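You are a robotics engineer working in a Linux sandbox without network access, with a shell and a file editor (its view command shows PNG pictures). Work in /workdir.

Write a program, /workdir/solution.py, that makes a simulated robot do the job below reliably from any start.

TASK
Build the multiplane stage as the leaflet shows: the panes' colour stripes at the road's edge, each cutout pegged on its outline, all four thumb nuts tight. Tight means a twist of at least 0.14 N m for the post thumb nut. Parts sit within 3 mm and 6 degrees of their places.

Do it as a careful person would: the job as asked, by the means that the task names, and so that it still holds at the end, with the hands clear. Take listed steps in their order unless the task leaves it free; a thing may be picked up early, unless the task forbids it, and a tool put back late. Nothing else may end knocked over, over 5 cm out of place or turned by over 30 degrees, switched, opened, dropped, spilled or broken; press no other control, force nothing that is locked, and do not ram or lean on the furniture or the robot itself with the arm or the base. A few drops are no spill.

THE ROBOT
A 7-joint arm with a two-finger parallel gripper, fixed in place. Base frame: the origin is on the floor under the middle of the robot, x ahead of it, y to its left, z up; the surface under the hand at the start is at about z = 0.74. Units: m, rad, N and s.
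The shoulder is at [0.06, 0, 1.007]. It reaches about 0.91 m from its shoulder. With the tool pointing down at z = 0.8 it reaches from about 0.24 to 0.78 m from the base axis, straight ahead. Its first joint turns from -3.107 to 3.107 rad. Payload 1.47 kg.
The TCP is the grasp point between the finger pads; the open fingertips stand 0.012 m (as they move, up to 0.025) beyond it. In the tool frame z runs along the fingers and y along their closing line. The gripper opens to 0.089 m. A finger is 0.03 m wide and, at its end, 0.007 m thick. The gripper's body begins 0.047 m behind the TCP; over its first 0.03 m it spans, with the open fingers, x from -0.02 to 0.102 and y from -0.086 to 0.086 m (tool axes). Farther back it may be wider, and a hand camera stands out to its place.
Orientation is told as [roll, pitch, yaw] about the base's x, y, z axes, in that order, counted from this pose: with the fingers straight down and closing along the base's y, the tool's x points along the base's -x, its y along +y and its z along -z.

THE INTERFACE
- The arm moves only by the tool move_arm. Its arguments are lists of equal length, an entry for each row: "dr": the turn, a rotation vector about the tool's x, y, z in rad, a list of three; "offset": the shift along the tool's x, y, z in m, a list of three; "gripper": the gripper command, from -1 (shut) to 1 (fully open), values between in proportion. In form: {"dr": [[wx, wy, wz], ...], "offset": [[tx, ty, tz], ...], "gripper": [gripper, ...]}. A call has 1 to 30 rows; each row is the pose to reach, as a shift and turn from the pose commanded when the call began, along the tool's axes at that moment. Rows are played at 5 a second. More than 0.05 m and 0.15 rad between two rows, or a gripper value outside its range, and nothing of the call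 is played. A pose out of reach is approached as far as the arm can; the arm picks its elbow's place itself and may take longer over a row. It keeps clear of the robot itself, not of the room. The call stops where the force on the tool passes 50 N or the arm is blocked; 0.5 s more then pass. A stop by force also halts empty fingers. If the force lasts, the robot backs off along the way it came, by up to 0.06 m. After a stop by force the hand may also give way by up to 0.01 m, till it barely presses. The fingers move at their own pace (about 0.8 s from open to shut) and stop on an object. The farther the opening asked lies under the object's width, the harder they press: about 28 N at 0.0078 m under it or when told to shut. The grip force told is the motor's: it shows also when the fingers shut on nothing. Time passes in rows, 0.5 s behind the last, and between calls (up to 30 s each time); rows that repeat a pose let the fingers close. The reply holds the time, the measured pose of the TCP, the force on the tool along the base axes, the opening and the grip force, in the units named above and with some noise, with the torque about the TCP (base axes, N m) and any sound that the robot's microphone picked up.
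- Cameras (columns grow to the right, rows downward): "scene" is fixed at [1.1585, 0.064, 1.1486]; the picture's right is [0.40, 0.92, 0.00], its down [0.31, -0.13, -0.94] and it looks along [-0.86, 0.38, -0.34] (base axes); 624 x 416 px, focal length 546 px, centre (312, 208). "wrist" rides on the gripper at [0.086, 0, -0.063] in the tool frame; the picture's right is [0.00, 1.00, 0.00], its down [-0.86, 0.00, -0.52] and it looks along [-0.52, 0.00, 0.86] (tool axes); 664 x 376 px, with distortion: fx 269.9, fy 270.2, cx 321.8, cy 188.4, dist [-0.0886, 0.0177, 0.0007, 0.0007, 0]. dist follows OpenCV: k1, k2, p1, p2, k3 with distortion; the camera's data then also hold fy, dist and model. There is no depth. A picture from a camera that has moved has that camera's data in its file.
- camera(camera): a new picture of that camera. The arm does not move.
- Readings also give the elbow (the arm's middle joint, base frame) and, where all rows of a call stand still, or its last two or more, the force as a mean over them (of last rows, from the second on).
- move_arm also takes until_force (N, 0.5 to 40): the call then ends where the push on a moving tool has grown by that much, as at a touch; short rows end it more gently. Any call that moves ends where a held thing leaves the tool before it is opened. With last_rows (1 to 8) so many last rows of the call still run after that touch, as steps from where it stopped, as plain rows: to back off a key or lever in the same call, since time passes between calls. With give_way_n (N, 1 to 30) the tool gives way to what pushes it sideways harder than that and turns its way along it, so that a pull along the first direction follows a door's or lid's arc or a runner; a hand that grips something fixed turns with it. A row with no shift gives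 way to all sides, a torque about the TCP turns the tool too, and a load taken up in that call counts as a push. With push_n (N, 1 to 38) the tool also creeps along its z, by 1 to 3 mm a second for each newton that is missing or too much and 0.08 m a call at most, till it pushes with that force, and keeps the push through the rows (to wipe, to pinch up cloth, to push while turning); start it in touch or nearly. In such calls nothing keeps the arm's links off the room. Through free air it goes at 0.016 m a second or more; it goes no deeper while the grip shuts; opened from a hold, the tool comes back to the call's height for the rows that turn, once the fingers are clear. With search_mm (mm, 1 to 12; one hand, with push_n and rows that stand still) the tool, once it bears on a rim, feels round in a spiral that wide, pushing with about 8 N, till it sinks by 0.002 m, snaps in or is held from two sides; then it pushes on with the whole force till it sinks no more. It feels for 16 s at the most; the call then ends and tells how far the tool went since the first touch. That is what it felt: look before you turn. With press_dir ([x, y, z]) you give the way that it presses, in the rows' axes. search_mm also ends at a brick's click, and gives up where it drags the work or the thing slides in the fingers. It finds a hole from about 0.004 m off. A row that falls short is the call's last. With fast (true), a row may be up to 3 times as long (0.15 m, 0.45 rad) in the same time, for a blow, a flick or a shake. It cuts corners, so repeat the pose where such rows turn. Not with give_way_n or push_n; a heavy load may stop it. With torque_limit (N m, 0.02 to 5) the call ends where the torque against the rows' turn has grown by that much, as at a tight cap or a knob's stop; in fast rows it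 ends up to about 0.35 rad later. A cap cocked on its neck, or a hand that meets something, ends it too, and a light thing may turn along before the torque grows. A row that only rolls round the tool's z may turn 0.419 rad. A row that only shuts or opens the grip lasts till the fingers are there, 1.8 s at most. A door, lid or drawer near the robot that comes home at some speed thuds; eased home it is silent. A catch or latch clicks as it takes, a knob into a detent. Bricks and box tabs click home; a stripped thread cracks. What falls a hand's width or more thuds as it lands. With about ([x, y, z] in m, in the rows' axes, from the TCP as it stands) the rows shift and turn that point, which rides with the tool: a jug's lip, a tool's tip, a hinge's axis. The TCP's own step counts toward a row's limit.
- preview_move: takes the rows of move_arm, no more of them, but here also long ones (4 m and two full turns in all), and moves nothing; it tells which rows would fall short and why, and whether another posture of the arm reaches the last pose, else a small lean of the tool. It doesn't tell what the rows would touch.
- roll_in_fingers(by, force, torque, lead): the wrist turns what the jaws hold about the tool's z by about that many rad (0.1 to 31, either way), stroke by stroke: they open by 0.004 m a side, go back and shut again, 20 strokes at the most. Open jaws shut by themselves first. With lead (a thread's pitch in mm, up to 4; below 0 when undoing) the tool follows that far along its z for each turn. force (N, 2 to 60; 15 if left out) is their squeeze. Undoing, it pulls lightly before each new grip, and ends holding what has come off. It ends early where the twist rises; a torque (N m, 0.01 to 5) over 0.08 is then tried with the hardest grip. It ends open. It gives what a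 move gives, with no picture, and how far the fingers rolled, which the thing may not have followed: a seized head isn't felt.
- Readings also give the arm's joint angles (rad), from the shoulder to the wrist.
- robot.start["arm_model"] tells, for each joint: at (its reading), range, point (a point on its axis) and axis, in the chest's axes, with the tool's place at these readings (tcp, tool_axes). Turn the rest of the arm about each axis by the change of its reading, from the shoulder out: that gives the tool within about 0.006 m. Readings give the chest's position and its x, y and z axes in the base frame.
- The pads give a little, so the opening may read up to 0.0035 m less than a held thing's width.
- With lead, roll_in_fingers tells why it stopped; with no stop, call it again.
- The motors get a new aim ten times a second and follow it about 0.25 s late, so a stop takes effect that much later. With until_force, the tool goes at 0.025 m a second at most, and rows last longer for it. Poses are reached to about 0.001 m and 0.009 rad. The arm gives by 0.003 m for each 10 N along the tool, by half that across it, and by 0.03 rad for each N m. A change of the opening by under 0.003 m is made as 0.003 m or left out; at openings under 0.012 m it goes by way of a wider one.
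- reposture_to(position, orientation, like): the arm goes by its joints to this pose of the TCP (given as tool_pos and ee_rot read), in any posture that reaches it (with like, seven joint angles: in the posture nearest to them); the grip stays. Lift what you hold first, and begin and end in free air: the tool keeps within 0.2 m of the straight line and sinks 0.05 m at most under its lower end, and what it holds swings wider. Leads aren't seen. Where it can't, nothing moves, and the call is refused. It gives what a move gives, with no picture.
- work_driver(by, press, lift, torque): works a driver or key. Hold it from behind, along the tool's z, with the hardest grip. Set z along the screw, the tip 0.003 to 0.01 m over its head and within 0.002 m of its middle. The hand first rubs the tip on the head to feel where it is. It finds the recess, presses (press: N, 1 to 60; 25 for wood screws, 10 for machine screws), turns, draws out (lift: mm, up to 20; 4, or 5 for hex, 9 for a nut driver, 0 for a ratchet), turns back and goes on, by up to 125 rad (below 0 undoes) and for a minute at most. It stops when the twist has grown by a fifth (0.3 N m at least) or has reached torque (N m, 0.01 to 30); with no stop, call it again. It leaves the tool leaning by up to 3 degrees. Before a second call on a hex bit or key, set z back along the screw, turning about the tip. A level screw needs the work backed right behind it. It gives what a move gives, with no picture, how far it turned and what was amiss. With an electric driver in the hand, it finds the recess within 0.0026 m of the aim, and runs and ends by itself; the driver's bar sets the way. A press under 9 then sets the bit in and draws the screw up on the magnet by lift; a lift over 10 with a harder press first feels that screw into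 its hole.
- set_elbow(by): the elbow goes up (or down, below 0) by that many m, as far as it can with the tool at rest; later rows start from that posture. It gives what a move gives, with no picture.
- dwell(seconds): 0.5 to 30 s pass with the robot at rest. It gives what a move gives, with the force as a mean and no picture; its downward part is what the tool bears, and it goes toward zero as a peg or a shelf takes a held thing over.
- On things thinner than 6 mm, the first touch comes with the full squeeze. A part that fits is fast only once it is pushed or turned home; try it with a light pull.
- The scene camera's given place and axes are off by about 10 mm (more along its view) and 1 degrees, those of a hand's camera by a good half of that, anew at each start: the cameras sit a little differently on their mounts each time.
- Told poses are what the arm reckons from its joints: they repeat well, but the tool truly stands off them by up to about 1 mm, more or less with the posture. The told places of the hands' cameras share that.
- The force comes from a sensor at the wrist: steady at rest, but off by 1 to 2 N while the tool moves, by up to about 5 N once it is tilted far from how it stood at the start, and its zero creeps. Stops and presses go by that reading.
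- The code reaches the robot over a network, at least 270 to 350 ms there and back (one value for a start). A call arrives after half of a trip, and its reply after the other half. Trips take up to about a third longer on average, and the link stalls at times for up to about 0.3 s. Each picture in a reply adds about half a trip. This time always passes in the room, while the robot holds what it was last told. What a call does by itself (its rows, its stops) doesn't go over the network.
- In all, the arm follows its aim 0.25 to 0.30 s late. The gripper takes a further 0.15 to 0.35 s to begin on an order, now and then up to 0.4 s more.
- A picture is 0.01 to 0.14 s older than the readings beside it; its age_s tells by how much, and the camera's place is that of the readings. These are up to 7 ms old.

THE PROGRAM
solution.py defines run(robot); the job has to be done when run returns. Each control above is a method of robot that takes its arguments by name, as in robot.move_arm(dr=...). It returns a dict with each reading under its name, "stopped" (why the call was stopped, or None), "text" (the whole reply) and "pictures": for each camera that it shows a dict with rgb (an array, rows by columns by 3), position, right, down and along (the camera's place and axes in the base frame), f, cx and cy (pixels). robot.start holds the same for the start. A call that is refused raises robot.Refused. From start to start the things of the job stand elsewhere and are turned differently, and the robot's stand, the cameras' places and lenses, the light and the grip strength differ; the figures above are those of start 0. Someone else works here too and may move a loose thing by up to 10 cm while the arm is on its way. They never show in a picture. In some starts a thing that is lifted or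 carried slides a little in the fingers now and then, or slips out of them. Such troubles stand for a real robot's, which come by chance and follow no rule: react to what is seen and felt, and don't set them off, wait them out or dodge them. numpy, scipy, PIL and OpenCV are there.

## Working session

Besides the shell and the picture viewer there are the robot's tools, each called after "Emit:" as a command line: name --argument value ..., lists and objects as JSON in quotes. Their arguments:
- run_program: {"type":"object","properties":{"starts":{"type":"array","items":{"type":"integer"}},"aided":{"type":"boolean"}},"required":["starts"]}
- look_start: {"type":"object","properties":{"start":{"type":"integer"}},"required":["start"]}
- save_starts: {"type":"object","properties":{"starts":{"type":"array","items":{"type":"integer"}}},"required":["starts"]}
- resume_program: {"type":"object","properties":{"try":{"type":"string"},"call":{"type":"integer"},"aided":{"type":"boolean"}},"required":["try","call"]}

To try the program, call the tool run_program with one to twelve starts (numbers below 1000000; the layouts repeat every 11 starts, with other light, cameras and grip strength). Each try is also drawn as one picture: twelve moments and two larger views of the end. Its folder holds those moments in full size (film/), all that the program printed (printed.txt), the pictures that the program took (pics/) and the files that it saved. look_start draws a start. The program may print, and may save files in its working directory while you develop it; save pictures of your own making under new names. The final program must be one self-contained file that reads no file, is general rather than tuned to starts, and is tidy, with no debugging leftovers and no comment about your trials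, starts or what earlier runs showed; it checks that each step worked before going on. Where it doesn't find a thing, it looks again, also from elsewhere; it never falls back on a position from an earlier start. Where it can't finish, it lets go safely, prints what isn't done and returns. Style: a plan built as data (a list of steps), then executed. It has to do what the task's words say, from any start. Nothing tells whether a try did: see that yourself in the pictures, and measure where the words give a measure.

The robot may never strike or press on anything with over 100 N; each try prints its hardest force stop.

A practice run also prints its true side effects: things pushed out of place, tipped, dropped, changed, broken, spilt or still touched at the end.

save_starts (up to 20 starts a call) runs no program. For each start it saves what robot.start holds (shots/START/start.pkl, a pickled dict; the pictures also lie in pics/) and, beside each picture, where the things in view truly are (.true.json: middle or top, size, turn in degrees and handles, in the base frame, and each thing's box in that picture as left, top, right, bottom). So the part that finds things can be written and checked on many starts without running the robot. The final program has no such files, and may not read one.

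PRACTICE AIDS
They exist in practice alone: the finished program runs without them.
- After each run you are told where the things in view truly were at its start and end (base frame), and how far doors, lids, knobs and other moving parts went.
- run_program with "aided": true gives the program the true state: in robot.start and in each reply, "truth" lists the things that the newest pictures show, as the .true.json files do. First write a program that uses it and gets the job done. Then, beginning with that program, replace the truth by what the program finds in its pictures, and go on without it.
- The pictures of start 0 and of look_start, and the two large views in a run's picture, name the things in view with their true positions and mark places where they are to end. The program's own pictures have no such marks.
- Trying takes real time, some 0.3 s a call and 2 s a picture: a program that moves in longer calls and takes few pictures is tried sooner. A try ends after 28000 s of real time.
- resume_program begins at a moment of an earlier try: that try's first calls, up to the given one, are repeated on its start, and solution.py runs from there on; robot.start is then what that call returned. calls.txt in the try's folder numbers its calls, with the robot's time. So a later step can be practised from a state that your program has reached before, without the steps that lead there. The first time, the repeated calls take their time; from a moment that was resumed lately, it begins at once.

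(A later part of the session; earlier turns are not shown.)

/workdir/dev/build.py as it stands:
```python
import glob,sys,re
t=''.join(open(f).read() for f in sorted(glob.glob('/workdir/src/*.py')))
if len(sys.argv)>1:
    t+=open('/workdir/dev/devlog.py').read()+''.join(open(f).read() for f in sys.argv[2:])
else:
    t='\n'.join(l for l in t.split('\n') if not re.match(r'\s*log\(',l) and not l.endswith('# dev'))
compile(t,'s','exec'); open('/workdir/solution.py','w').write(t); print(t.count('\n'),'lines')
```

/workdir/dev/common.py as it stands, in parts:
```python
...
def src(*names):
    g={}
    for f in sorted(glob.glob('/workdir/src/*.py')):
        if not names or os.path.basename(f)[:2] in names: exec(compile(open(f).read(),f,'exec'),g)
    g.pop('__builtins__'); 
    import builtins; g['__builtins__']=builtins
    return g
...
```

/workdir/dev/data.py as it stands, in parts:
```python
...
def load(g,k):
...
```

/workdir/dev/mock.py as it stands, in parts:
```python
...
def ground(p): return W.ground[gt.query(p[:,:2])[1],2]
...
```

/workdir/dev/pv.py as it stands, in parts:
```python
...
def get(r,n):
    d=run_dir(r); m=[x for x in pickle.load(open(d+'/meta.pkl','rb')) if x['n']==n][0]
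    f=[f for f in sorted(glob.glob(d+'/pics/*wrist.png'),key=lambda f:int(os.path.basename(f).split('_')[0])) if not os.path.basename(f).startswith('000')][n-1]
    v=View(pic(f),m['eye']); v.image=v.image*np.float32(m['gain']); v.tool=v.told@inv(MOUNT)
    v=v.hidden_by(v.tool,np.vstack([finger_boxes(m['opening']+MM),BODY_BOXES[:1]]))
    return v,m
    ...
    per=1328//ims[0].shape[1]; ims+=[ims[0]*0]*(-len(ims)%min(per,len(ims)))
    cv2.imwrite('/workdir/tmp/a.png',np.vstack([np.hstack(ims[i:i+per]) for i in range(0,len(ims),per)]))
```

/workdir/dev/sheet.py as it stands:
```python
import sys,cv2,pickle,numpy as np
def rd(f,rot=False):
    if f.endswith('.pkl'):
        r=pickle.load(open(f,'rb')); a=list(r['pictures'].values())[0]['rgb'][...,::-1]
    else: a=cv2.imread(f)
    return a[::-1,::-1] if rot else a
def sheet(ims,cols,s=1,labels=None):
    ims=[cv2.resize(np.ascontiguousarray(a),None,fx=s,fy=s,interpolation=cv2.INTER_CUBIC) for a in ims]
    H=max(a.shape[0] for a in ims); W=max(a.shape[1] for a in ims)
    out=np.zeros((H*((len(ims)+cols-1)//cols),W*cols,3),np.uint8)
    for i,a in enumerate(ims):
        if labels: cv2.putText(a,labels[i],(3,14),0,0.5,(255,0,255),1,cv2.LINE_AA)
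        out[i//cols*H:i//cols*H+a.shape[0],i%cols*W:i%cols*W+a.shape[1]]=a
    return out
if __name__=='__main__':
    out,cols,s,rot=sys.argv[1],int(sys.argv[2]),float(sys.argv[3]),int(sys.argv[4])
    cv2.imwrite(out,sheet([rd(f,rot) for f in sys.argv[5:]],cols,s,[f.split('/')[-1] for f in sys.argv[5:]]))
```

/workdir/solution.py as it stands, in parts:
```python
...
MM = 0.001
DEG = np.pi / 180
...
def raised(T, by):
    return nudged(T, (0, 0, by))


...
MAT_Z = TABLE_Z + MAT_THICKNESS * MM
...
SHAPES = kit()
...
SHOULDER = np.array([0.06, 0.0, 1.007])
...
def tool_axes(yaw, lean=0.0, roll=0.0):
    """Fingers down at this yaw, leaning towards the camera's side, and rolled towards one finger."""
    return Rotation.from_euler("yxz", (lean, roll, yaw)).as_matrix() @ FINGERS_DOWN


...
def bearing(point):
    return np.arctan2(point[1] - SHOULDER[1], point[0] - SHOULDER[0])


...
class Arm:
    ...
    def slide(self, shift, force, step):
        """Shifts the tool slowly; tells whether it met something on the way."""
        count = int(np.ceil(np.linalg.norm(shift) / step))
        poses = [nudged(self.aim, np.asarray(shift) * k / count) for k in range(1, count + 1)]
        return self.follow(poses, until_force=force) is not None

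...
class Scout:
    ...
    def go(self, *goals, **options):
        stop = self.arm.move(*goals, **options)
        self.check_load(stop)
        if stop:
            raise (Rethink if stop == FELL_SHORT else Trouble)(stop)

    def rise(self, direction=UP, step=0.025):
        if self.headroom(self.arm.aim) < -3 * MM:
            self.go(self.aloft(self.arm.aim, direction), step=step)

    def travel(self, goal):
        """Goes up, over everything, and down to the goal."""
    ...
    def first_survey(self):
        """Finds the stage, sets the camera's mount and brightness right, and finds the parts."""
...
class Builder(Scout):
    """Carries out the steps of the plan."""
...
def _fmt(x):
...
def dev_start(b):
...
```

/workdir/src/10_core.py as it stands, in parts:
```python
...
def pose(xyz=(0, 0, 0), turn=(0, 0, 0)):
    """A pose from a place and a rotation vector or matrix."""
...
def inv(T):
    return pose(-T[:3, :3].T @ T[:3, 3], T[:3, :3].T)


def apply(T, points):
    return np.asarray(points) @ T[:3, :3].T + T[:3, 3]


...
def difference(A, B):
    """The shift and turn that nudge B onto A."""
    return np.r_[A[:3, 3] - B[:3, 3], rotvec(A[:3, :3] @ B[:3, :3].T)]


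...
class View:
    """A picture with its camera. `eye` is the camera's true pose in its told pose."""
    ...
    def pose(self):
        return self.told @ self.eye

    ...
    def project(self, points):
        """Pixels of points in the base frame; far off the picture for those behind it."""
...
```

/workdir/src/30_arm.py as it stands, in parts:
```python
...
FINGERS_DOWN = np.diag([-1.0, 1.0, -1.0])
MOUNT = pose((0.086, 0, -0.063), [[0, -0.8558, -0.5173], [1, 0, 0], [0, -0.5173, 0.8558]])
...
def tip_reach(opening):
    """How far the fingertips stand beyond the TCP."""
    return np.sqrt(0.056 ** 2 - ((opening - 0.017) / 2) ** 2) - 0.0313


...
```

```bash
cd /workdir/dev; export OMP_NUM_THREADS=1; cat > t_mount.py <<'E'
from common import *
g=src(); globals().update(g)
np.set_printoptions(precision=1,suppress=True,linewidth=200)
for d in sorted(glob.glob('/workdir/shots/*/start.pkl'),key=lambda f:int(f.split('/')[-2])):
    s=pickle.load(open(d,'rb')); v=View(s['pictures']['wrist'])
    told=pose(s["tool_pos"], Rotation.from_euler("xyz", s["ee_rot"]).as_matrix() @ FINGERS_DOWN)
    M=inv(told)@v.told; e=inv(MOUNT)@M
    print(d.split('/')[-2],'tool',difference(M,MOUNT)*1000,'cam',e[:3,3]*1000, 'f',v.focal,v.centre,v.lens*1000)
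E
python t_mount.py
```

```text
0 tool [ 1.1 -0.4  0.3 -1.4  0.3 -0.2] cam [-0.4 -1.1 -0.3] f [269.9 270.2] [321.3 187.9] [-88.6  17.7   0.7   0.7   0. ]
1 tool [ 1.   0.3  0.2 -0.1  0.9  0.9] cam [ 0.3 -1.  -0.3] f [269.9 270.2] [321.3 187.9] [-88.6  17.7   0.7   0.7   0. ]
2 tool [-0.3  0.4  0.4  0.8 -1.2 -0.5] cam [0.4 0.  0.5] f [269.9 270.2] [321.3 187.9] [-88.6  17.7   0.7   0.7   0. ]
3 tool [-0.3  0.   0.   1.3  0.9 -0.4] cam [0.  0.3 0.2] f [269.9 270.2] [321.3 187.9] [-88.6  17.7   0.7   0.7   0. ]
4 tool [ 1.  -0.2  0.1  0.1  1.8 -0.8] cam [-0.2 -0.9 -0.4] f [269.9 270.2] [321.3 187.9] [-88.6  17.7   0.7   0.7   0. ]
5 tool [-0.1  0.7  0.4  0.1 -0.1 -0.9] cam [ 0.7 -0.1  0.4] f [269.9 270.2] [321.3 187.9] [-88.6  17.7   0.7   0.7   0. ]
6 tool [-0.5 -0.1  0.   2.5 -2.   0.1] cam [-0.1  0.4  0.3] f [269.9 270.2] [321.3 187.9] [-88.6  17.7   0.7   0.7   0. ]
7 tool [-0.2  0.8 -0.1 -0.   0.4  1.1] cam [0.8 0.2 0. ] f [269.9 270.2] [321.3 187.9] [-88.6  17.7   0.7   0.7   0. ]
8 tool [-0.4 -0.  -0.3  1.2  0.7 -2.5] cam [-0.   0.5 -0. ] f [269.9 270.2] [321.3 187.9] [-88.6  17.7   0.7   0.7   0. ]
9 tool [ 0.8 -0.6 -0.1  1.1  0.2  1. ] cam [-0.6 -0.6 -0.5] f [269.9 270.2] [321.3 187.9] [-88.6  17.7   0.7   0.7   0. ]
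10 tool [-0.5 -0.6  0.4 -1.  -1.8  1.3] cam [-0.6  0.2  0.6] f [269.9 270.2] [321.3 187.9] [-88.6  17.7   0.7   0.7   0. ]
66 tool [0.6 1.  0.2 0.7 0.9 1.6] cam [ 1.  -0.6 -0.1] f [269.9 270.2] [321.3 187.9] [-88.6  17.7   0.7   0.7   0. ]
67 tool [-3.6  0.4  4.9  0.5  1.2 -0.6] cam [0.4 0.5 6.1] f [269.9 270.2] [321.3 187.9] [-88.6  17.7   0.7   0.7   0. ]
68 tool [-0.5 -0.8  0.1  0.9  0.1  0.9] cam [-0.8  0.4  0.3] f [269.9 270.2] [321.3 187.9] [-88.6  17.7   0.7   0.7   0. ]
69 tool [0.8 0.6 0.1 0.6 0.8 1.3] cam [ 0.6 -0.7 -0.3] f [269.9 270.2] [321.3 187.9] [-88.6  17.7   0.7   0.7   0. ]
70 tool [ 0.  -1.   0.1 -0.7  0.1 -1.3] cam [-1.  -0.1  0.1] f [269.9 270.2] [321.3 187.9] [-88.6  17.7   0.7   0.7   0. ]
71 tool [-1.1  0.2 -0.  -0.   0.4  0.6] cam [0.2 0.9 0.6] f [269.9 270.2] [321.3 187.9] [-88.6  17.7   0.7   0.7   0. ]
72 tool [-0.8  0.  -0.1 -1.  -0.1  0.2] cam [0.  0.7 0.3] f [269.9 270.2] [321.3 187.9] [-88.6  17.7   0.7   0.7   0. ]
73 tool [ 0.9  0.1 -0.1 -0.1  0.5 -1.9] cam [ 0.1 -0.7 -0.6] f [269.9 270.2] [321.3 187.9] [-88.6  17.7   0.7   0.7   0. ]
74 tool [-0.2  0.6  0.   0.6  0.8  1.1] cam [0.6 0.2 0.1] f [269.9 270.2] [321.3 187.9] [-88.6  17.7   0.7   0.7   0. ]
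75 tool [ 1.   0.5  0.1 -0.7 -1.3 -1. ] cam [ 0.5 -0.9 -0.4] f [269.9 270.2] [321.3 187.9] [-88.6  17.7   0.7   0.7   0. ]
76 tool [-0.6  0.6  0.1 -0.1 -0.5 -0.5] cam [0.6 0.5 0.4] f [269.9 270.2] [321.3 187.9] [-88.6  17.7   0.7   0.7   0. ]
77 tool [ 0.7  0.6  0.2  0.5  0.6 -0.2] cam [ 0.6 -0.7 -0.2] f [269.9 270.2] [321.3 187.9] [-88.6  17.7   0.7   0.7   0. ]
78 tool [ 1.  -0.6 -0.1  0.8 -0.   1.3] cam [-0.6 -0.8 -0.6] f [269.9 270.2] [321.3 187.9] [-88.6  17.7   0.7   0.7   0. ]
79 tool [0.9 0.4 0.  0.1 1.2 1.3] cam [ 0.4 -0.8 -0.5] f [269.9 270.2] [321.3 187.9] [-88.6  17.7   0.7   0.7   0. ]
80 tool [ 0.6 -0.9  0.3 -2.3  0.9 -0.5] cam [-0.9 -0.7 -0.1] f [269.9 270.2] [321.3 187.9] [-88.6  17.7   0.7   0.7   0. ]
81 tool [ 0.8  0.5 -0.  -0.5  2.  -0.6] cam [ 0.5 -0.7 -0.5] f [269.9 270.2] [321.3 187.9] [-88.6  17.7   0.7   0.7   0. ]
82 tool [0.7 0.9 0.1 0.6 0.8 0.3] cam [ 0.9 -0.6 -0.3] f [269.9 270.2] [321.3 187.9] [-88.6  17.7   0.7   0.7   0. ]
83 tool [ 0.8 -0.5  0.2 -0.7  0.8  0. ] cam [-0.5 -0.8 -0.2] f [269.9 270.2] [321.3 187.9] [-88.6  17.7   0.7   0.7   0. ]
84 tool [ 1.   0.3 -0.1  1.9  0.7  0.1] cam [ 0.3 -0.8 -0.6] f [269.9 270.2] [321.3 187.9] [-88.6  17.7   0.7   0.7   0. ]
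85 tool [-0.2 -0.9  0.1 -1.1  1.4 -0.3] cam [-0.9  0.1  0.2] f [269.9 270.2] [321.3 187.9] [-88.6  17.7   0.7   0.7   0. ]
86 tool [-0.6  0.2  0.1  2.3 -1.6 -1.2] cam [0.2 0.5 0.4] f [269.9 270.2] [321.3 187.9] [-88.6  17.7   0.7   0.7   0. ]
87 tool [ 0.8  0.4  0.1 -0.7 -0.1  1.2] cam [ 0.4 -0.7 -0.3] f [269.9 270.2] [321.3 187.9] [-88.6  17.7   0.7   0.7   0. ]
88 tool [-0.9 -0.1  0.   0.9  1.3  0.5] cam [-0.1  0.8  0.5] f [269.9 270.2] [321.3 187.9] [-88.6  17.7   0.7   0.7   0. ]
89 tool [ 0.7 -1.   0.1  1.3 -0.2  0.2] cam [-1.  -0.6 -0.3] f [269.9 270.2] [321.3 187.9] [-88.6  17.7   0.7   0.7   0. ]
99 tool [-0.6 -0.2  0.  -0.1 -1.3  0.1] cam [-0.2  0.5  0.3] f [269.9 270.2] [321.3 187.9] [-88.6  17.7   0.7   0.7   0. ]
101 tool [ 1.   0.7  0.4  1.1 -1.9 -0.2] cam [ 0.7 -1.1 -0.2] f [269.9 270.2] [321.3 187.9] [-88.6  17.7   0.7   0.7   0. ]
102 tool [ 2.2 -0.9  0.8  1.2 -0.  -0.4] cam [-0.9 -2.3 -0.5] f [269.9 270.2] [321.3 187.9] [-88.6  17.7   0.7   0.7   0. ]
```

```bash
cd /workdir/dev; export OMP_NUM_THREADS=1; cat > t_fing.py <<'E'
from pv import *
ims=[]
for x in sys.argv[1:]:
    r,n=x.split(':'); v,m=get(r,int(n)); im=cv2.resize(np.clip(v.image,0,255).astype(np.uint8)[...,::-1],None,fx=4,fy=4,interpolation=cv2.INTER_CUBIC)
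    op=m['opening']; t=tip_reach(op)
    for s in(-1,1):
        P=np.array([(.015,s*op/2,t-.02),(.015,s*op/2,t),(-.015,s*op/2,t),(-.015,s*op/2,t-.02)])
        px=(v.project(apply(v.tool,P))+.5)*4-.5; cv2.polylines(im,[px.astype(np.int32)],False,(255,0,255),1,cv2.LINE_AA)
    im=im[760:1200,960:1620].copy(); cv2.putText(im,x+' %.1f'%(op*1000),(3,14),0,.5,(0,255,255),1); ims.append(im)
cv2.imwrite('/workdir/tmp/a.png',np.vstack([np.hstack(ims[i:i+2]) for i in range(0,len(ims),2)]))
E
grep -n "refit sun" ../runs/022_start94/log.txt ../runs/022_start98/log.txt ../runs/022_start101/log.txt| cut -c1-80 | head -12
```

```text
../runs/022_start94/log.txt:131: 445 p57 refit sun 0.749 0.817 0.818 [0.5 0.0 -0
../runs/022_start94/log.txt:132: 448 p58 refit sun 0.732 0.815 0.815 [-0.1 -0.3 
../runs/022_start94/log.txt:144: 511 p64 refit sun 0.91 0.969 0.97 [0.4 -0.0 0.2
../runs/022_start94/log.txt:145: 514 p65 refit sun 0.868 0.922 0.894 [-0.0 -0.3 
../runs/022_start98/log.txt:133: 458 p57 refit sun 0.695 0.751 0.751 [-0.2 -0.3 
../runs/022_start98/log.txt:134: 461 p58 refit sun 0.685 0.755 0.758 [0.0 -0.1 -
../runs/022_start98/log.txt:146: 523 p64 refit sun 0.799 0.848 0.85 [-0.3 0.2 0.
../runs/022_start98/log.txt:147: 526 p65 refit sun 0.838 0.885 0.915 [-0.0 0.0 0
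../runs/022_start101/log.txt:138: 512 p69 refit sun 0.833 0.963 0.965 [0.1 -0.5 
../runs/022_start101/log.txt:139: 515 p70 refit sun 0.88 0.957 0.946 [-0.3 0.2 -
../runs/022_start101/log.txt:151: 574 p76 refit sun 0.774 0.845 0.845 [0.4 -0.2 
../runs/022_start101/log.txt:152: 577 p77 refit sun 0.792 0.846 0.853 [-0.2 0.0 
```

```bash
cd /workdir/dev; export OMP_NUM_THREADS=1; python t_fing.py 022_start102:70 022_start102:170 022_start94:65 022_start98:65
```

```text
(no output)
```

View /workdir/tmp/a.png

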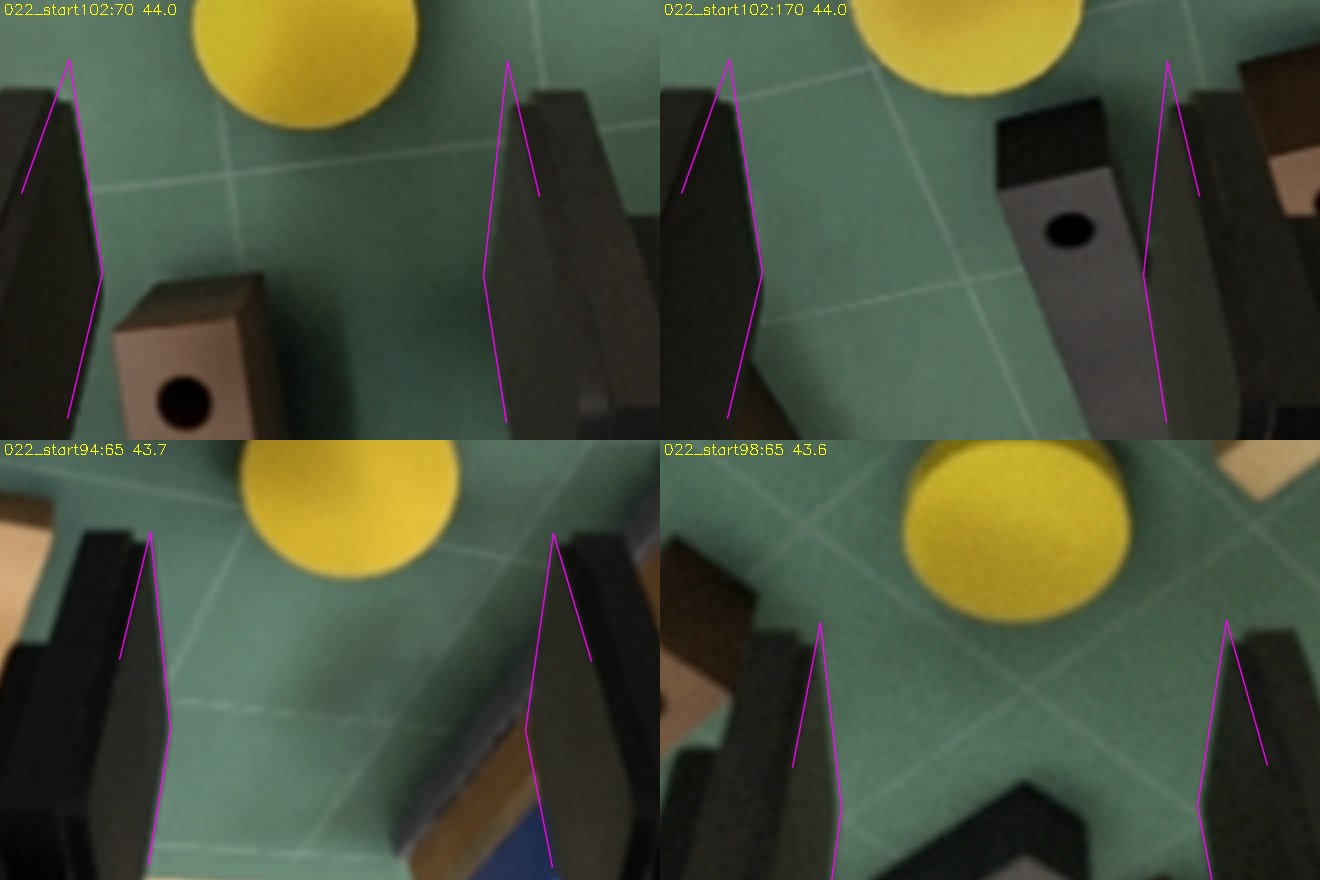

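```bash
cd /workdir; cat > dev/x7.py <<'E'
def run(robot):
    b = Builder(robot); dev_start(b); arm = b.arm
    rows = []
    look = arm.look
    def look2():
        v = look(); rows.append((arm.told, v.told)); pickle.dump(rows, open("rows.pkl", "wb")); return v
    arm.look = look2
    b.first_survey()
    w = b.world
    things = cKDTree(np.vstack([w.ground[w.ground[:, 2] > MAT_Z + MM], apply(w.stage, SHAPES["base"].body)] + [p.points for p in w.parts])[:, :2])
    m = w.mat.data[::7]; d = things.query(m)[0]; r = np.linalg.norm(m - SHOULDER[:2], axis=1)
    ok = (r < 0.62) & (np.linalg.norm(m - w.stage[:2, 3], axis=1) > 0.17) & (cKDTree(w.ground[w.ground[:, 2] < MAT_Z - MM][:, :2]).query(m)[0] > 0.03) & (apply(inv(w.stage), np.c_[m, np.zeros(len(m))])[:, 1] < 0)
    p = m[ok][d[ok].argmax()]
    out = []
    for turn in (90, 180, 270):
        arm.width = 0.02
        T = pose((*p, MAT_Z + tip_reach(0.02) + 0.008), tool_axes(bearing(p) - turn * DEG))
        b.travel(raised(T, 0.02)); arm.look(); b.go(T, step=0.01)
        hit = arm.slide((0, 0, -0.016), 2, MM)
        out.append((hit, round((arm.T[2, 3] - tip_reach(arm.opening) - MAT_Z) * 1000, 1), round((arm.told[2, 3] - tip_reach(arm.opening) - MAT_Z) * 1000, 1), arm.reading["ft_force"][2]))
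        arm.look(); b.go(raised(arm.aim, 0.02))
    print("free", d[ok].max().round(3), out, "eye", _fmt(difference(arm.eye, np.eye(4)) * 1000), "stage z", round(w.stage[2, 3] * 1000, 1))
    b.rise()
E
python dev/build.py dev dev/x7.py; tail -5 solution.py | cut -c1-100
```

```text
2308 lines
        hit = arm.slide((0, 0, -0.016), 2, MM)
        out.append((hit, round((arm.T[2, 3] - tip_reach(arm.opening) - MAT_Z) * 1000, 1), round((arm
        arm.look(); b.go(raised(arm.aim, 0.02))
    print("free", d[ok].max().round(3), out, "eye", _fmt(difference(arm.eye, np.eye(4)) * 1000), "st
    b.rise()
```

Emit:
save_starts --starts '[300,301,302,303,304,305,306,307,308,309,310,311,312,313,314,315,316,317,318,319]'

```text
shots/300: start.pkl, pics/000_scene.true.json, pics/000_wrist.true.json
shots/301: start.pkl, pics/000_scene.true.json, pics/000_wrist.true.json
shots/302: start.pkl, pics/000_scene.true.json, pics/000_wrist.true.json
shots/303: start.pkl, pics/000_scene.true.json, pics/000_wrist.true.json
shots/304: start.pkl, pics/000_scene.true.json, pics/000_wrist.true.json
shots/305: start.pkl, pics/000_scene.true.json, pics/000_wrist.true.json
shots/306: start.pkl, pics/000_scene.true.json, pics/000_wrist.true.json
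shots/307: start.pkl, pics/000_scene.true.json, pics/000_wrist.true.json
shots/308: start.pkl, pics/000_scene.true.json, pics/000_wrist.true.json
shots/309: start.pkl, pics/000_scene.true.json, pics/000_wrist.true.json
shots/310: start.pkl, pics/000_scene.true.json, pics/000_wrist.true.json
shots/311: start.pkl, pics/000_scene.true.json, pics/000_wrist.true.json
shots/312: start.pkl, pics/000_scene.true.json, pics/000_wrist.true.json
shots/313: start.pkl, pics/000_scene.true.json, pics/000_wrist.true.json
shots/314: start.pkl, pics/000_scene.true.json, pics/000_wrist.true.json
shots/315: start.pkl, pics/000_scene.true.json, pics/000_wrist.true.json
shots/316: start.pkl, pics/000_scene.true.json, pics/000_wrist.true.json
shots/317: start.pkl, pics/000_scene.true.json, pics/000_wrist.true.json
shots/318: start.pkl, pics/000_scene.true.json, pics/000_wrist.true.json
shots/319: start.pkl, pics/000_scene.true.json, pics/000_wrist.true.json
```

Emit:
save_starts --starts '[320,321,322,323,324,325,326,327,328,329,330,331,332,333,334,335,336,337,338,339]'

```text
shots/320: start.pkl, pics/000_scene.true.json, pics/000_wrist.true.json
shots/321: start.pkl, pics/000_scene.true.json, pics/000_wrist.true.json
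shots/322: start.pkl, pics/000_scene.true.json, pics/000_wrist.true.json
shots/323: start.pkl, pics/000_scene.true.json, pics/000_wrist.true.json
shots/324: start.pkl, pics/000_scene.true.json, pics/000_wrist.true.json
shots/325: start.pkl, pics/000_scene.true.json, pics/000_wrist.true.json
shots/326: start.pkl, pics/000_scene.true.json, pics/000_wrist.true.json
shots/327: start.pkl, pics/000_scene.true.json, pics/000_wrist.true.json
shots/328: start.pkl, pics/000_scene.true.json, pics/000_wrist.true.json
shots/329: start.pkl, pics/000_scene.true.json, pics/000_wrist.true.json
shots/330: start.pkl, pics/000_scene.true.json, pics/000_wrist.true.json
shots/331: start.pkl, pics/000_scene.true.json, pics/000_wrist.true.json
shots/332: start.pkl, pics/000_scene.true.json, pics/000_wrist.true.json
shots/333: start.pkl, pics/000_scene.true.json, pics/000_wrist.true.json
shots/334: start.pkl, pics/000_scene.true.json, pics/000_wrist.true.json
shots/335: start.pkl, pics/000_scene.true.json, pics/000_wrist.true.json
shots/336: start.pkl, pics/000_scene.true.json, pics/000_wrist.true.json
shots/337: start.pkl, pics/000_scene.true.json, pics/000_wrist.true.json
shots/338: start.pkl, pics/000_scene.true.json, pics/000_wrist.true.json
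shots/339: start.pkl, pics/000_scene.true.json, pics/000_wrist.true.json
```

```bash
cd /workdir/dev; export OMP_NUM_THREADS=1; python t_mount.py | awk '$1>=300' | sed 's/ f \[.*//' | python -c "
import sys,re,numpy as np
for l in sys.stdin:
    n=[float(x) for x in re.findall(r'-?[\d.]+',l)]
    r=np.hypot(n[1],n[2])
    if r>1.35 or abs(n[3])>.45: print(l.strip())
"; cd ..; rm -rf shots/3[0-3][0-9]/pics
```

```text
300 tool [-3.1  0.8  4.6 -1.9  1.3  1.1] cam [0.8 0.3 5.6]
302 tool [ 3.1 -0.5  1.3  0.   1.2  2.7] cam [-0.5 -3.3 -0.5]
307 tool [ 0.6  1.3 -0.2  0.7  1.9  2.6] cam [ 1.3 -0.4 -0.4]
337 tool [ 1.2 -0.8  0.   0.6 -0.9 -0.3] cam [-0.8 -1.  -0.6]
```

Emit:
run_program --starts '[102,302,300,94,101]' --aided true

```text
start 102: the program ran to its end; ended at 101 s after 55 calls; force stops 0; side effects: none; picture: runs/026_start102/film.png
truly, at the start (base frame, m): tall riser middle [0.535, 0.42, 0.764], turned 0.0 degrees; tall riser middle [0.655, 0.42, 0.764], turned 0.0 degrees; pane with blue grips middle [0.605, 0.585, 0.765], turned 0.0 degrees; cloud cutout middle [0.437, 0.47, 0.756], turned 139.0 degrees; sun cutout middle [0.239, 0.325, 0.748], turned 6.0 degrees; medium riser middle [0.495, 0.42, 0.761], turned 0.0 degrees; medium riser middle [0.615, 0.42, 0.761], turned 0.0 degrees; pane with green grips middle [0.095, 0.415, 0.765], turned 0.0 degrees; house cutout middle [0.308, 0.366, 0.756], turned 19.0 degrees; tree cutout middle [0.255, 0.445, 0.758], turned 0.0 degrees; low riser middle [0.575, 0.42, 0.758], turned 0.0 degrees; low riser middle [0.755, 0.439, 0.755], turned -88.0 degrees; pane with purple grips middle [0.095, 0.585, 0.765], turned 0.0 degrees; skating cat cutout middle [0.426, 0.373, 0.758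], turned 0.0 degrees; ramp cutout middle [0.339, 0.446, 0.758], turned 0.0 degrees; post thumb nut middle [0.233, 0.532, 0.755], turned 0.0 degrees
truly, at the end (base frame, m): tall riser middle [0.535, 0.42, 0.764], turned 0.0 degrees; tall riser middle [0.655, 0.42, 0.764], turned 0.0 degrees; pane with blue grips middle [0.605, 0.585, 0.765], turned 0.0 degrees; cloud cutout middle [0.437, 0.47, 0.756], turned 139.0 degrees; sun cutout middle [0.239, 0.325, 0.748], turned 6.0 degrees; medium riser middle [0.495, 0.42, 0.761], turned 0.0 degrees; medium riser middle [0.615, 0.42, 0.761], turned 0.0 degrees; pane with green grips middle [0.095, 0.415, 0.765], turned 0.0 degrees; house cutout middle [0.308, 0.366, 0.756], turned 19.0 degrees; tree cutout middle [0.255, 0.445, 0.758], turned 0.0 degrees; low riser middle [0.575, 0.42, 0.758], turned 0.0 degrees; low riser middle [0.755, 0.439, 0.755], turned -88.0 degrees; pane with purple grips middle [0.095, 0.585, 0.765], turned 0.0 degrees; skating cat cutout middle [0.426, 0.373, 0.758], turned 0.0 degrees; ramp cutout middle [0.339, 0.446, 0.758], turned 0.0 degrees; post thumb nut middle [0.233, 0.532, 0.755], turned 0.0 degrees
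free 0.031 [(True, np.float64(-3.5), np.float64(0.5), 0.4), (True, np.float64(-3.1), np.float64(0.5), 0.6), (True, np.float64(-3.1), np.float64(0.5), 0.4)] eye [4.0 9.2 2.4 -1.6 -3.8 -3.9] stage z 758.9

start 302: the program ran to its end; ended at 173 s after 69 calls; force stops 0; side effects: none; picture: runs/026_start302/film.png
truly, at the start (base frame, m): tall riser middle [0.535, 0.37, 0.764], turned 0.0 degrees; tall riser middle [0.655, 0.37, 0.764], turned 0.0 degrees; pane with blue grips middle [0.605, 0.535, 0.765], turned 0.0 degrees; cloud cutout middle [0.434, 0.418, 0.757], turned -102.0 degrees; sun cutout middle [0.252, 0.295, 0.756], turned 170.0 degrees; medium riser middle [0.495, 0.37, 0.761], turned 0.0 degrees; medium riser middle [0.62, 0.394, 0.761], turned 3.0 degrees; pane with green grips middle [-0.002, 0.345, 0.762], turned -166.0 degrees; house cutout middle [0.34, 0.323, 0.758], turned 0.0 degrees; tree cutout middle [0.226, 0.362, 0.755], turned -167.0 degrees; low riser middle [0.575, 0.37, 0.758], turned 0.0 degrees; low riser middle [0.803, 0.395, 0.749], turned -151.0 degrees; pane with purple grips middle [0.095, 0.535, 0.765], turned 0.0 degrees; skating cat cutout middle [0.426, 0.323, 0.758], turned 0.0 degrees; ramp cutout middle [0.339, 0.396, 0.758], turned 0.0 degrees; post thumb nut middle [0.239, 0.493, 0.755], turned 160.0 degrees
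truly, at the end (base frame, m): tall riser middle [0.535, 0.37, 0.764], turned 0.0 degrees; tall riser middle [0.655, 0.37, 0.764], turned 0.0 degrees; pane with blue grips middle [0.605, 0.535, 0.765], turned 0.0 degrees; cloud cutout middle [0.434, 0.418, 0.757], turned -102.0 degrees; sun cutout middle [0.252, 0.295, 0.756], turned 170.0 degrees; medium riser middle [0.495, 0.37, 0.761], turned 0.0 degrees; medium riser middle [0.62, 0.394, 0.761], turned 3.0 degrees; pane with green grips middle [-0.002, 0.345, 0.762], turned -166.0 degrees; house cutout middle [0.34, 0.323, 0.758], turned 0.0 degrees; tree cutout middle [0.226, 0.362, 0.755], turned -167.0 degrees; low riser middle [0.575, 0.37, 0.758], turned 0.0 degrees; low riser middle [0.803, 0.395, 0.749], turned -151.0 degrees; pane with purple grips middle [0.095, 0.535, 0.765], turned 0.0 degrees; skating cat cutout middle [0.426, 0.323, 0.758], turned 0.0 degrees; ramp cutout middle [0.339, 0.396, 0.758], turned 0.0 degrees; post thumb nut middle [0.239, 0.493, 0.755], turned 160.0 degrees
free 0.045 [(True, np.float64(-3.8), np.float64(0.8), 0.9), (True, np.float64(-3.9), np.float64(0.7), 0.7), (True, np.float64(-4.2), np.float64(0.7), 0.0)] eye [-1.7 8.7 -2.4 0.9 -1.5 -1.7] stage z 759.0

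start 300: the program ran to its end; ended at 102 s after 52 calls; force stops 0; side effects: none; picture: runs/026_start300/film.png
truly, at the start (base frame, m): tall riser middle [0.535, 0.42, 0.764], turned 0.0 degrees; tall riser middle [0.655, 0.42, 0.764], turned 0.0 degrees; pane with blue grips middle [0.605, 0.585, 0.765], turned 0.0 degrees; cloud cutout middle [0.437, 0.47, 0.756], turned 139.0 degrees; sun cutout middle [0.239, 0.325, 0.748], turned 6.0 degrees; medium riser middle [0.495, 0.42, 0.761], turned 0.0 degrees; medium riser middle [0.615, 0.42, 0.761], turned 0.0 degrees; pane with green grips middle [0.095, 0.415, 0.765], turned 0.0 degrees; house cutout middle [0.308, 0.366, 0.756], turned 19.0 degrees; tree cutout middle [0.255, 0.445, 0.758], turned 0.0 degrees; low riser middle [0.575, 0.42, 0.758], turned 0.0 degrees; low riser middle [0.755, 0.439, 0.755], turned -88.0 degrees; pane with purple grips middle [0.095, 0.585, 0.765], turned 0.0 degrees; skating cat cutout middle [0.426, 0.373, 0.758], turned 0.0 degrees; ramp cutout middle [0.339, 0.446, 0.758], turned 0.0 degrees; post thumb nut middle [0.233, 0.532, 0.755], turned 0.0 degrees
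truly, at the end (base frame, m): tall riser middle [0.535, 0.42, 0.764], turned 0.0 degrees; tall riser middle [0.655, 0.42, 0.764], turned 0.0 degrees; pane with blue grips middle [0.605, 0.585, 0.765], turned 0.0 degrees; cloud cutout middle [0.437, 0.47, 0.756], turned 139.0 degrees; sun cutout middle [0.239, 0.325, 0.748], turned 6.0 degrees; medium riser middle [0.495, 0.42, 0.761], turned 0.0 degrees; medium riser middle [0.615, 0.42, 0.761], turned 0.0 degrees; pane with green grips middle [0.095, 0.415, 0.765], turned 0.0 degrees; house cutout middle [0.308, 0.366, 0.756], turned 19.0 degrees; tree cutout middle [0.255, 0.445, 0.758], turned 0.0 degrees; low riser middle [0.575, 0.42, 0.758], turned 0.0 degrees; low riser middle [0.755, 0.439, 0.755], turned -88.0 degrees; pane with purple grips middle [0.095, 0.585, 0.765], turned 0.0 degrees; skating cat cutout middle [0.426, 0.373, 0.758], turned 0.0 degrees; ramp cutout middle [0.339, 0.446, 0.758], turned 0.0 degrees; post thumb nut middle [0.233, 0.532, 0.755], turned 0.0 degrees
free 0.031 [(True, np.float64(-0.1), np.float64(0.6), 0.4), (True, np.float64(0.1), np.float64(0.9), 0.1), (True, np.float64(0.5), np.float64(0.7), 0.2)] eye [2.5 -1.6 -18.8 6.5 1.8 4.8] stage z 758.7

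start 94: the program ran to its end; ended at 108 s after 51 calls; force stops 0; side effects: none; picture: runs/026_start94/film.png
truly, at the start (base frame, m): tall riser middle [0.51, 0.507, 0.764], turned -172.0 degrees; tall riser middle [0.655, 0.37, 0.764], turned 0.0 degrees; pane with blue grips middle [0.703, 0.538, 0.762], turned 179.0 degrees; cloud cutout middle [0.425, 0.396, 0.758], turned 0.0 degrees; sun cutout middle [0.19, 0.29, 0.756], turned -30.0 degrees; medium riser middle [0.495, 0.37, 0.761], turned 0.0 degrees; medium riser middle [0.615, 0.37, 0.761], turned 0.0 degrees; pane with green grips middle [0.021, 0.394, 0.765], turned 175.0 degrees; house cutout middle [0.322, 0.271, 0.75], turned 99.0 degrees; tree cutout middle [0.21, 0.371, 0.755], turned -91.0 degrees; low riser middle [0.575, 0.37, 0.758], turned 0.0 degrees; low riser middle [0.733, 0.372, 0.756], turned -138.0 degrees; pane with purple grips middle [0.095, 0.535, 0.765], turned 0.0 degrees; skating cat cutout middle [0.426, 0.323, 0.758], turned 0.0 degrees; ramp cutout middle [0.317, 0.381, 0.757], turned -43.0 degrees; post thumb nut middle [0.221, 0.424, 0.755], turned -14.0 degrees
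truly, at the end (base frame, m): tall riser middle [0.51, 0.507, 0.764], turned -172.0 degrees; tall riser middle [0.655, 0.37, 0.764], turned 0.0 degrees; pane with blue grips middle [0.703, 0.538, 0.762], turned 179.0 degrees; cloud cutout middle [0.425, 0.396, 0.758], turned 0.0 degrees; sun cutout middle [0.19, 0.29, 0.756], turned -30.0 degrees; medium riser middle [0.495, 0.37, 0.761], turned 0.0 degrees; medium riser middle [0.615, 0.37, 0.761], turned 0.0 degrees; pane with green grips middle [0.021, 0.394, 0.765], turned 175.0 degrees; house cutout middle [0.322, 0.271, 0.75], turned 99.0 degrees; tree cutout middle [0.21, 0.371, 0.755], turned -91.0 degrees; low riser middle [0.575, 0.37, 0.758], turned 0.0 degrees; low riser middle [0.733, 0.372, 0.756], turned -138.0 degrees; pane with purple grips middle [0.095, 0.535, 0.765], turned 0.0 degrees; skating cat cutout middle [0.426, 0.323, 0.758], turned 0.0 degrees; ramp cutout middle [0.317, 0.381, 0.757], turned -43.0 degrees; post thumb nut middle [0.221, 0.424, 0.755], turned -14.0 degrees
free 0.036 [(True, np.float64(0.2), np.float64(0.5), 0.1), (True, np.float64(0.2), np.float64(0.5), 0.5), (True, np.float64(0.4), np.float64(0.7), 0.4)] eye [-2.7 5.7 -6.1 2.0 -1.4 -4.5] stage z 758.0

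start 101: the program ran to its end; ended at 93 s after 51 calls; force stops 0; side effects: none; picture: runs/026_start101/film.png
truly, at the start (base frame, m): tall riser middle [0.635, 0.37, 0.764], turned 0.0 degrees; tall riser middle [0.755, 0.37, 0.764], turned 0.0 degrees; pane with blue grips middle [0.744, 0.545, 0.765], turned 173.0 degrees; cloud cutout middle [0.525, 0.396, 0.758], turned 0.0 degrees; sun cutout middle [0.306, 0.27, 0.751], turned 101.0 degrees; medium riser middle [0.595, 0.37, 0.761], turned 0.0 degrees; medium riser middle [0.715, 0.37, 0.761], turned 0.0 degrees; pane with green grips middle [0.195, 0.365, 0.765], turned 0.0 degrees; house cutout middle [0.442, 0.282, 0.754], turned -29.0 degrees; tree cutout middle [0.355, 0.395, 0.758], turned 0.0 degrees; low riser middle [0.675, 0.37, 0.758], turned 0.0 degrees; low riser middle [0.862, 0.346, 0.754], turned -98.0 degrees; pane with purple grips middle [0.121, 0.582, 0.763], turned 76.0 degrees; skating cat cutout middle [0.526, 0.323, 0.758], turned 0.0 degrees; ramp cutout middle [0.439, 0.396, 0.758], turned 0.0 degrees; post thumb nut middle [0.296, 0.481, 0.755], turned -111.0 degrees
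truly, at the end (base frame, m): tall riser middle [0.635, 0.37, 0.764], turned 0.0 degrees; tall riser middle [0.755, 0.37, 0.764], turned 0.0 degrees; pane with blue grips middle [0.744, 0.545, 0.765], turned 173.0 degrees; cloud cutout middle [0.525, 0.396, 0.758], turned 0.0 degrees; sun cutout middle [0.306, 0.27, 0.751], turned 100.0 degrees; medium riser middle [0.595, 0.37, 0.761], turned 0.0 degrees; medium riser middle [0.715, 0.37, 0.761], turned 0.0 degrees; pane with green grips middle [0.195, 0.365, 0.765], turned 0.0 degrees; house cutout middle [0.442, 0.282, 0.754], turned -29.0 degrees; tree cutout middle [0.355, 0.395, 0.758], turned 0.0 degrees; low riser middle [0.675, 0.37, 0.758], turned 0.0 degrees; low riser middle [0.862, 0.346, 0.754], turned -98.0 degrees; pane with purple grips middle [0.121, 0.582, 0.763], turned 76.0 degrees; skating cat cutout middle [0.526, 0.323, 0.758], turned 0.0 degrees; ramp cutout middle [0.439, 0.396, 0.758], turned 0.0 degrees; post thumb nut middle [0.296, 0.481, 0.755], turned -111.0 degrees
free 0.053 [(True, np.float64(0.4), np.float64(0.5), 0.2), (True, np.float64(0.4), np.float64(0.9), -0.3), (True, np.float64(-0.2), np.float64(0.6), -0.1)] eye [1.7 2.3 -3.0 -7.6 1.9 -0.6] stage z 759.2
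```

```bash
cd /workdir/dev; export OMP_NUM_THREADS=1; cat > t_mount2.py <<'E'
from common import *
g=src(); globals().update(g)
np.set_printoptions(precision=2,suppress=True,linewidth=200)
for d in sorted(glob.glob('/workdir/runs/026*/rows.pkl')):
    rows=pickle.load(open(d,'rb')); A=[];b=[]
    print(d.split('/')[-2],len(rows))
    for k,(told,cam) in enumerate(rows):
        tool=cam@inv(MOUNT); A.append(np.c_[tool[:3,:3],np.eye(3)]); b.append(tool[:3,3]-told[:3,3])
        x=np.linalg.lstsq(np.vstack(A+[np.diag([.1,.1,.1,.25,.25,2])]),np.r_[np.concatenate(b),np.zeros(6)],rcond=None)[0]
        if k in(0,2,5,12,len(rows)-1): print('  ',k,x*1000,'res',np.std(np.vstack(A)@x-np.concatenate(b))*1000)
E
python t_mount2.py
```

```text
026_start101 18
   0 [-0.03 -0.53  0.26 -0.06  0.06 -0.  ] res 0.003303540750994865
   2 [-0.17  0.28  0.54 -0.64  0.59 -0.02] res 0.2536605099839267
   5 [-0.24  0.06  0.32 -0.44  0.46 -0.02] res 0.35311368462726617
   12 [ 0.01  0.13  0.27 -0.62  0.49 -0.02] res 0.42637910362763454
   17 [ 0.07  0.2   0.27 -0.72  0.44 -0.02] res 0.39612430246732255
026_start102 18
   0 [ 1.05 -0.07  0.79  0.08  0.19 -0.  ] res 0.0063231880684633725
   2 [ 1.87 -0.    1.05 -0.2  -0.69 -0.  ] res 0.1466440009458306
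   5 [ 2.15  0.03  1.12 -0.51 -0.75  0.01] res 0.17590051274534937
   12 [ 2.02  0.    1.2  -0.45 -0.87  0.02] res 0.29565242522548774
   17 [ 1.91 -0.06  1.14 -0.39 -0.76  0.04] res 0.2749626924023775
026_start300 18
   0 [-1.64 -0.12  4.98 -0.    0.03 -0.01] res 0.025141856710387857
   2 [-2.02 -0.31  4.89  0.32  0.38 -0.02] res 0.06566314667619463
   5 [-2.39 -0.1   4.71  0.62  0.72 -0.02] res 0.1992263670812811
   12 [-2.45 -0.2   4.72  0.51  0.89 -0.02] res 0.2840642732669967
   17 [-2.48 -0.11  4.71  0.43  0.89  0.01] res 0.2724831627885868
026_start302 21
   0 [ 1.01 -0.12  1.06  0.08  0.19 -0.  ] res 0.007713115978735337
   2 [ 2.13  0.09  1.32 -0.42 -0.55 -0.06] res 0.2172154271168845
   5 [ 2.35 -0.1   1.32 -0.66 -0.62 -0.1 ] res 0.31169337355125787
   12 [ 2.43 -0.09  1.2  -0.67 -0.62 -0.09] res 0.35957294958151
   20 [ 2.35 -0.02  1.23 -0.82 -0.58 -0.05] res 0.34521103029177236
026_start94 18
   0 [ 0.43 -1.04  0.03 -0.11  0.14  0.  ] res 0.006436830252706154
   2 [ 0.37 -0.16  0.21 -0.88  0.65 -0.02] res 0.22471192714549743
   5 [ 0.34 -0.07  0.22 -0.85  0.84  0.  ] res 0.22483821168316237
   12 [ 0.24 -0.09  0.29 -0.74  0.85  0.01] res 0.24510362496104987
   17 [ 0.28 -0.01  0.24 -0.76  0.78  0.03] res 0.23632869502895965
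```

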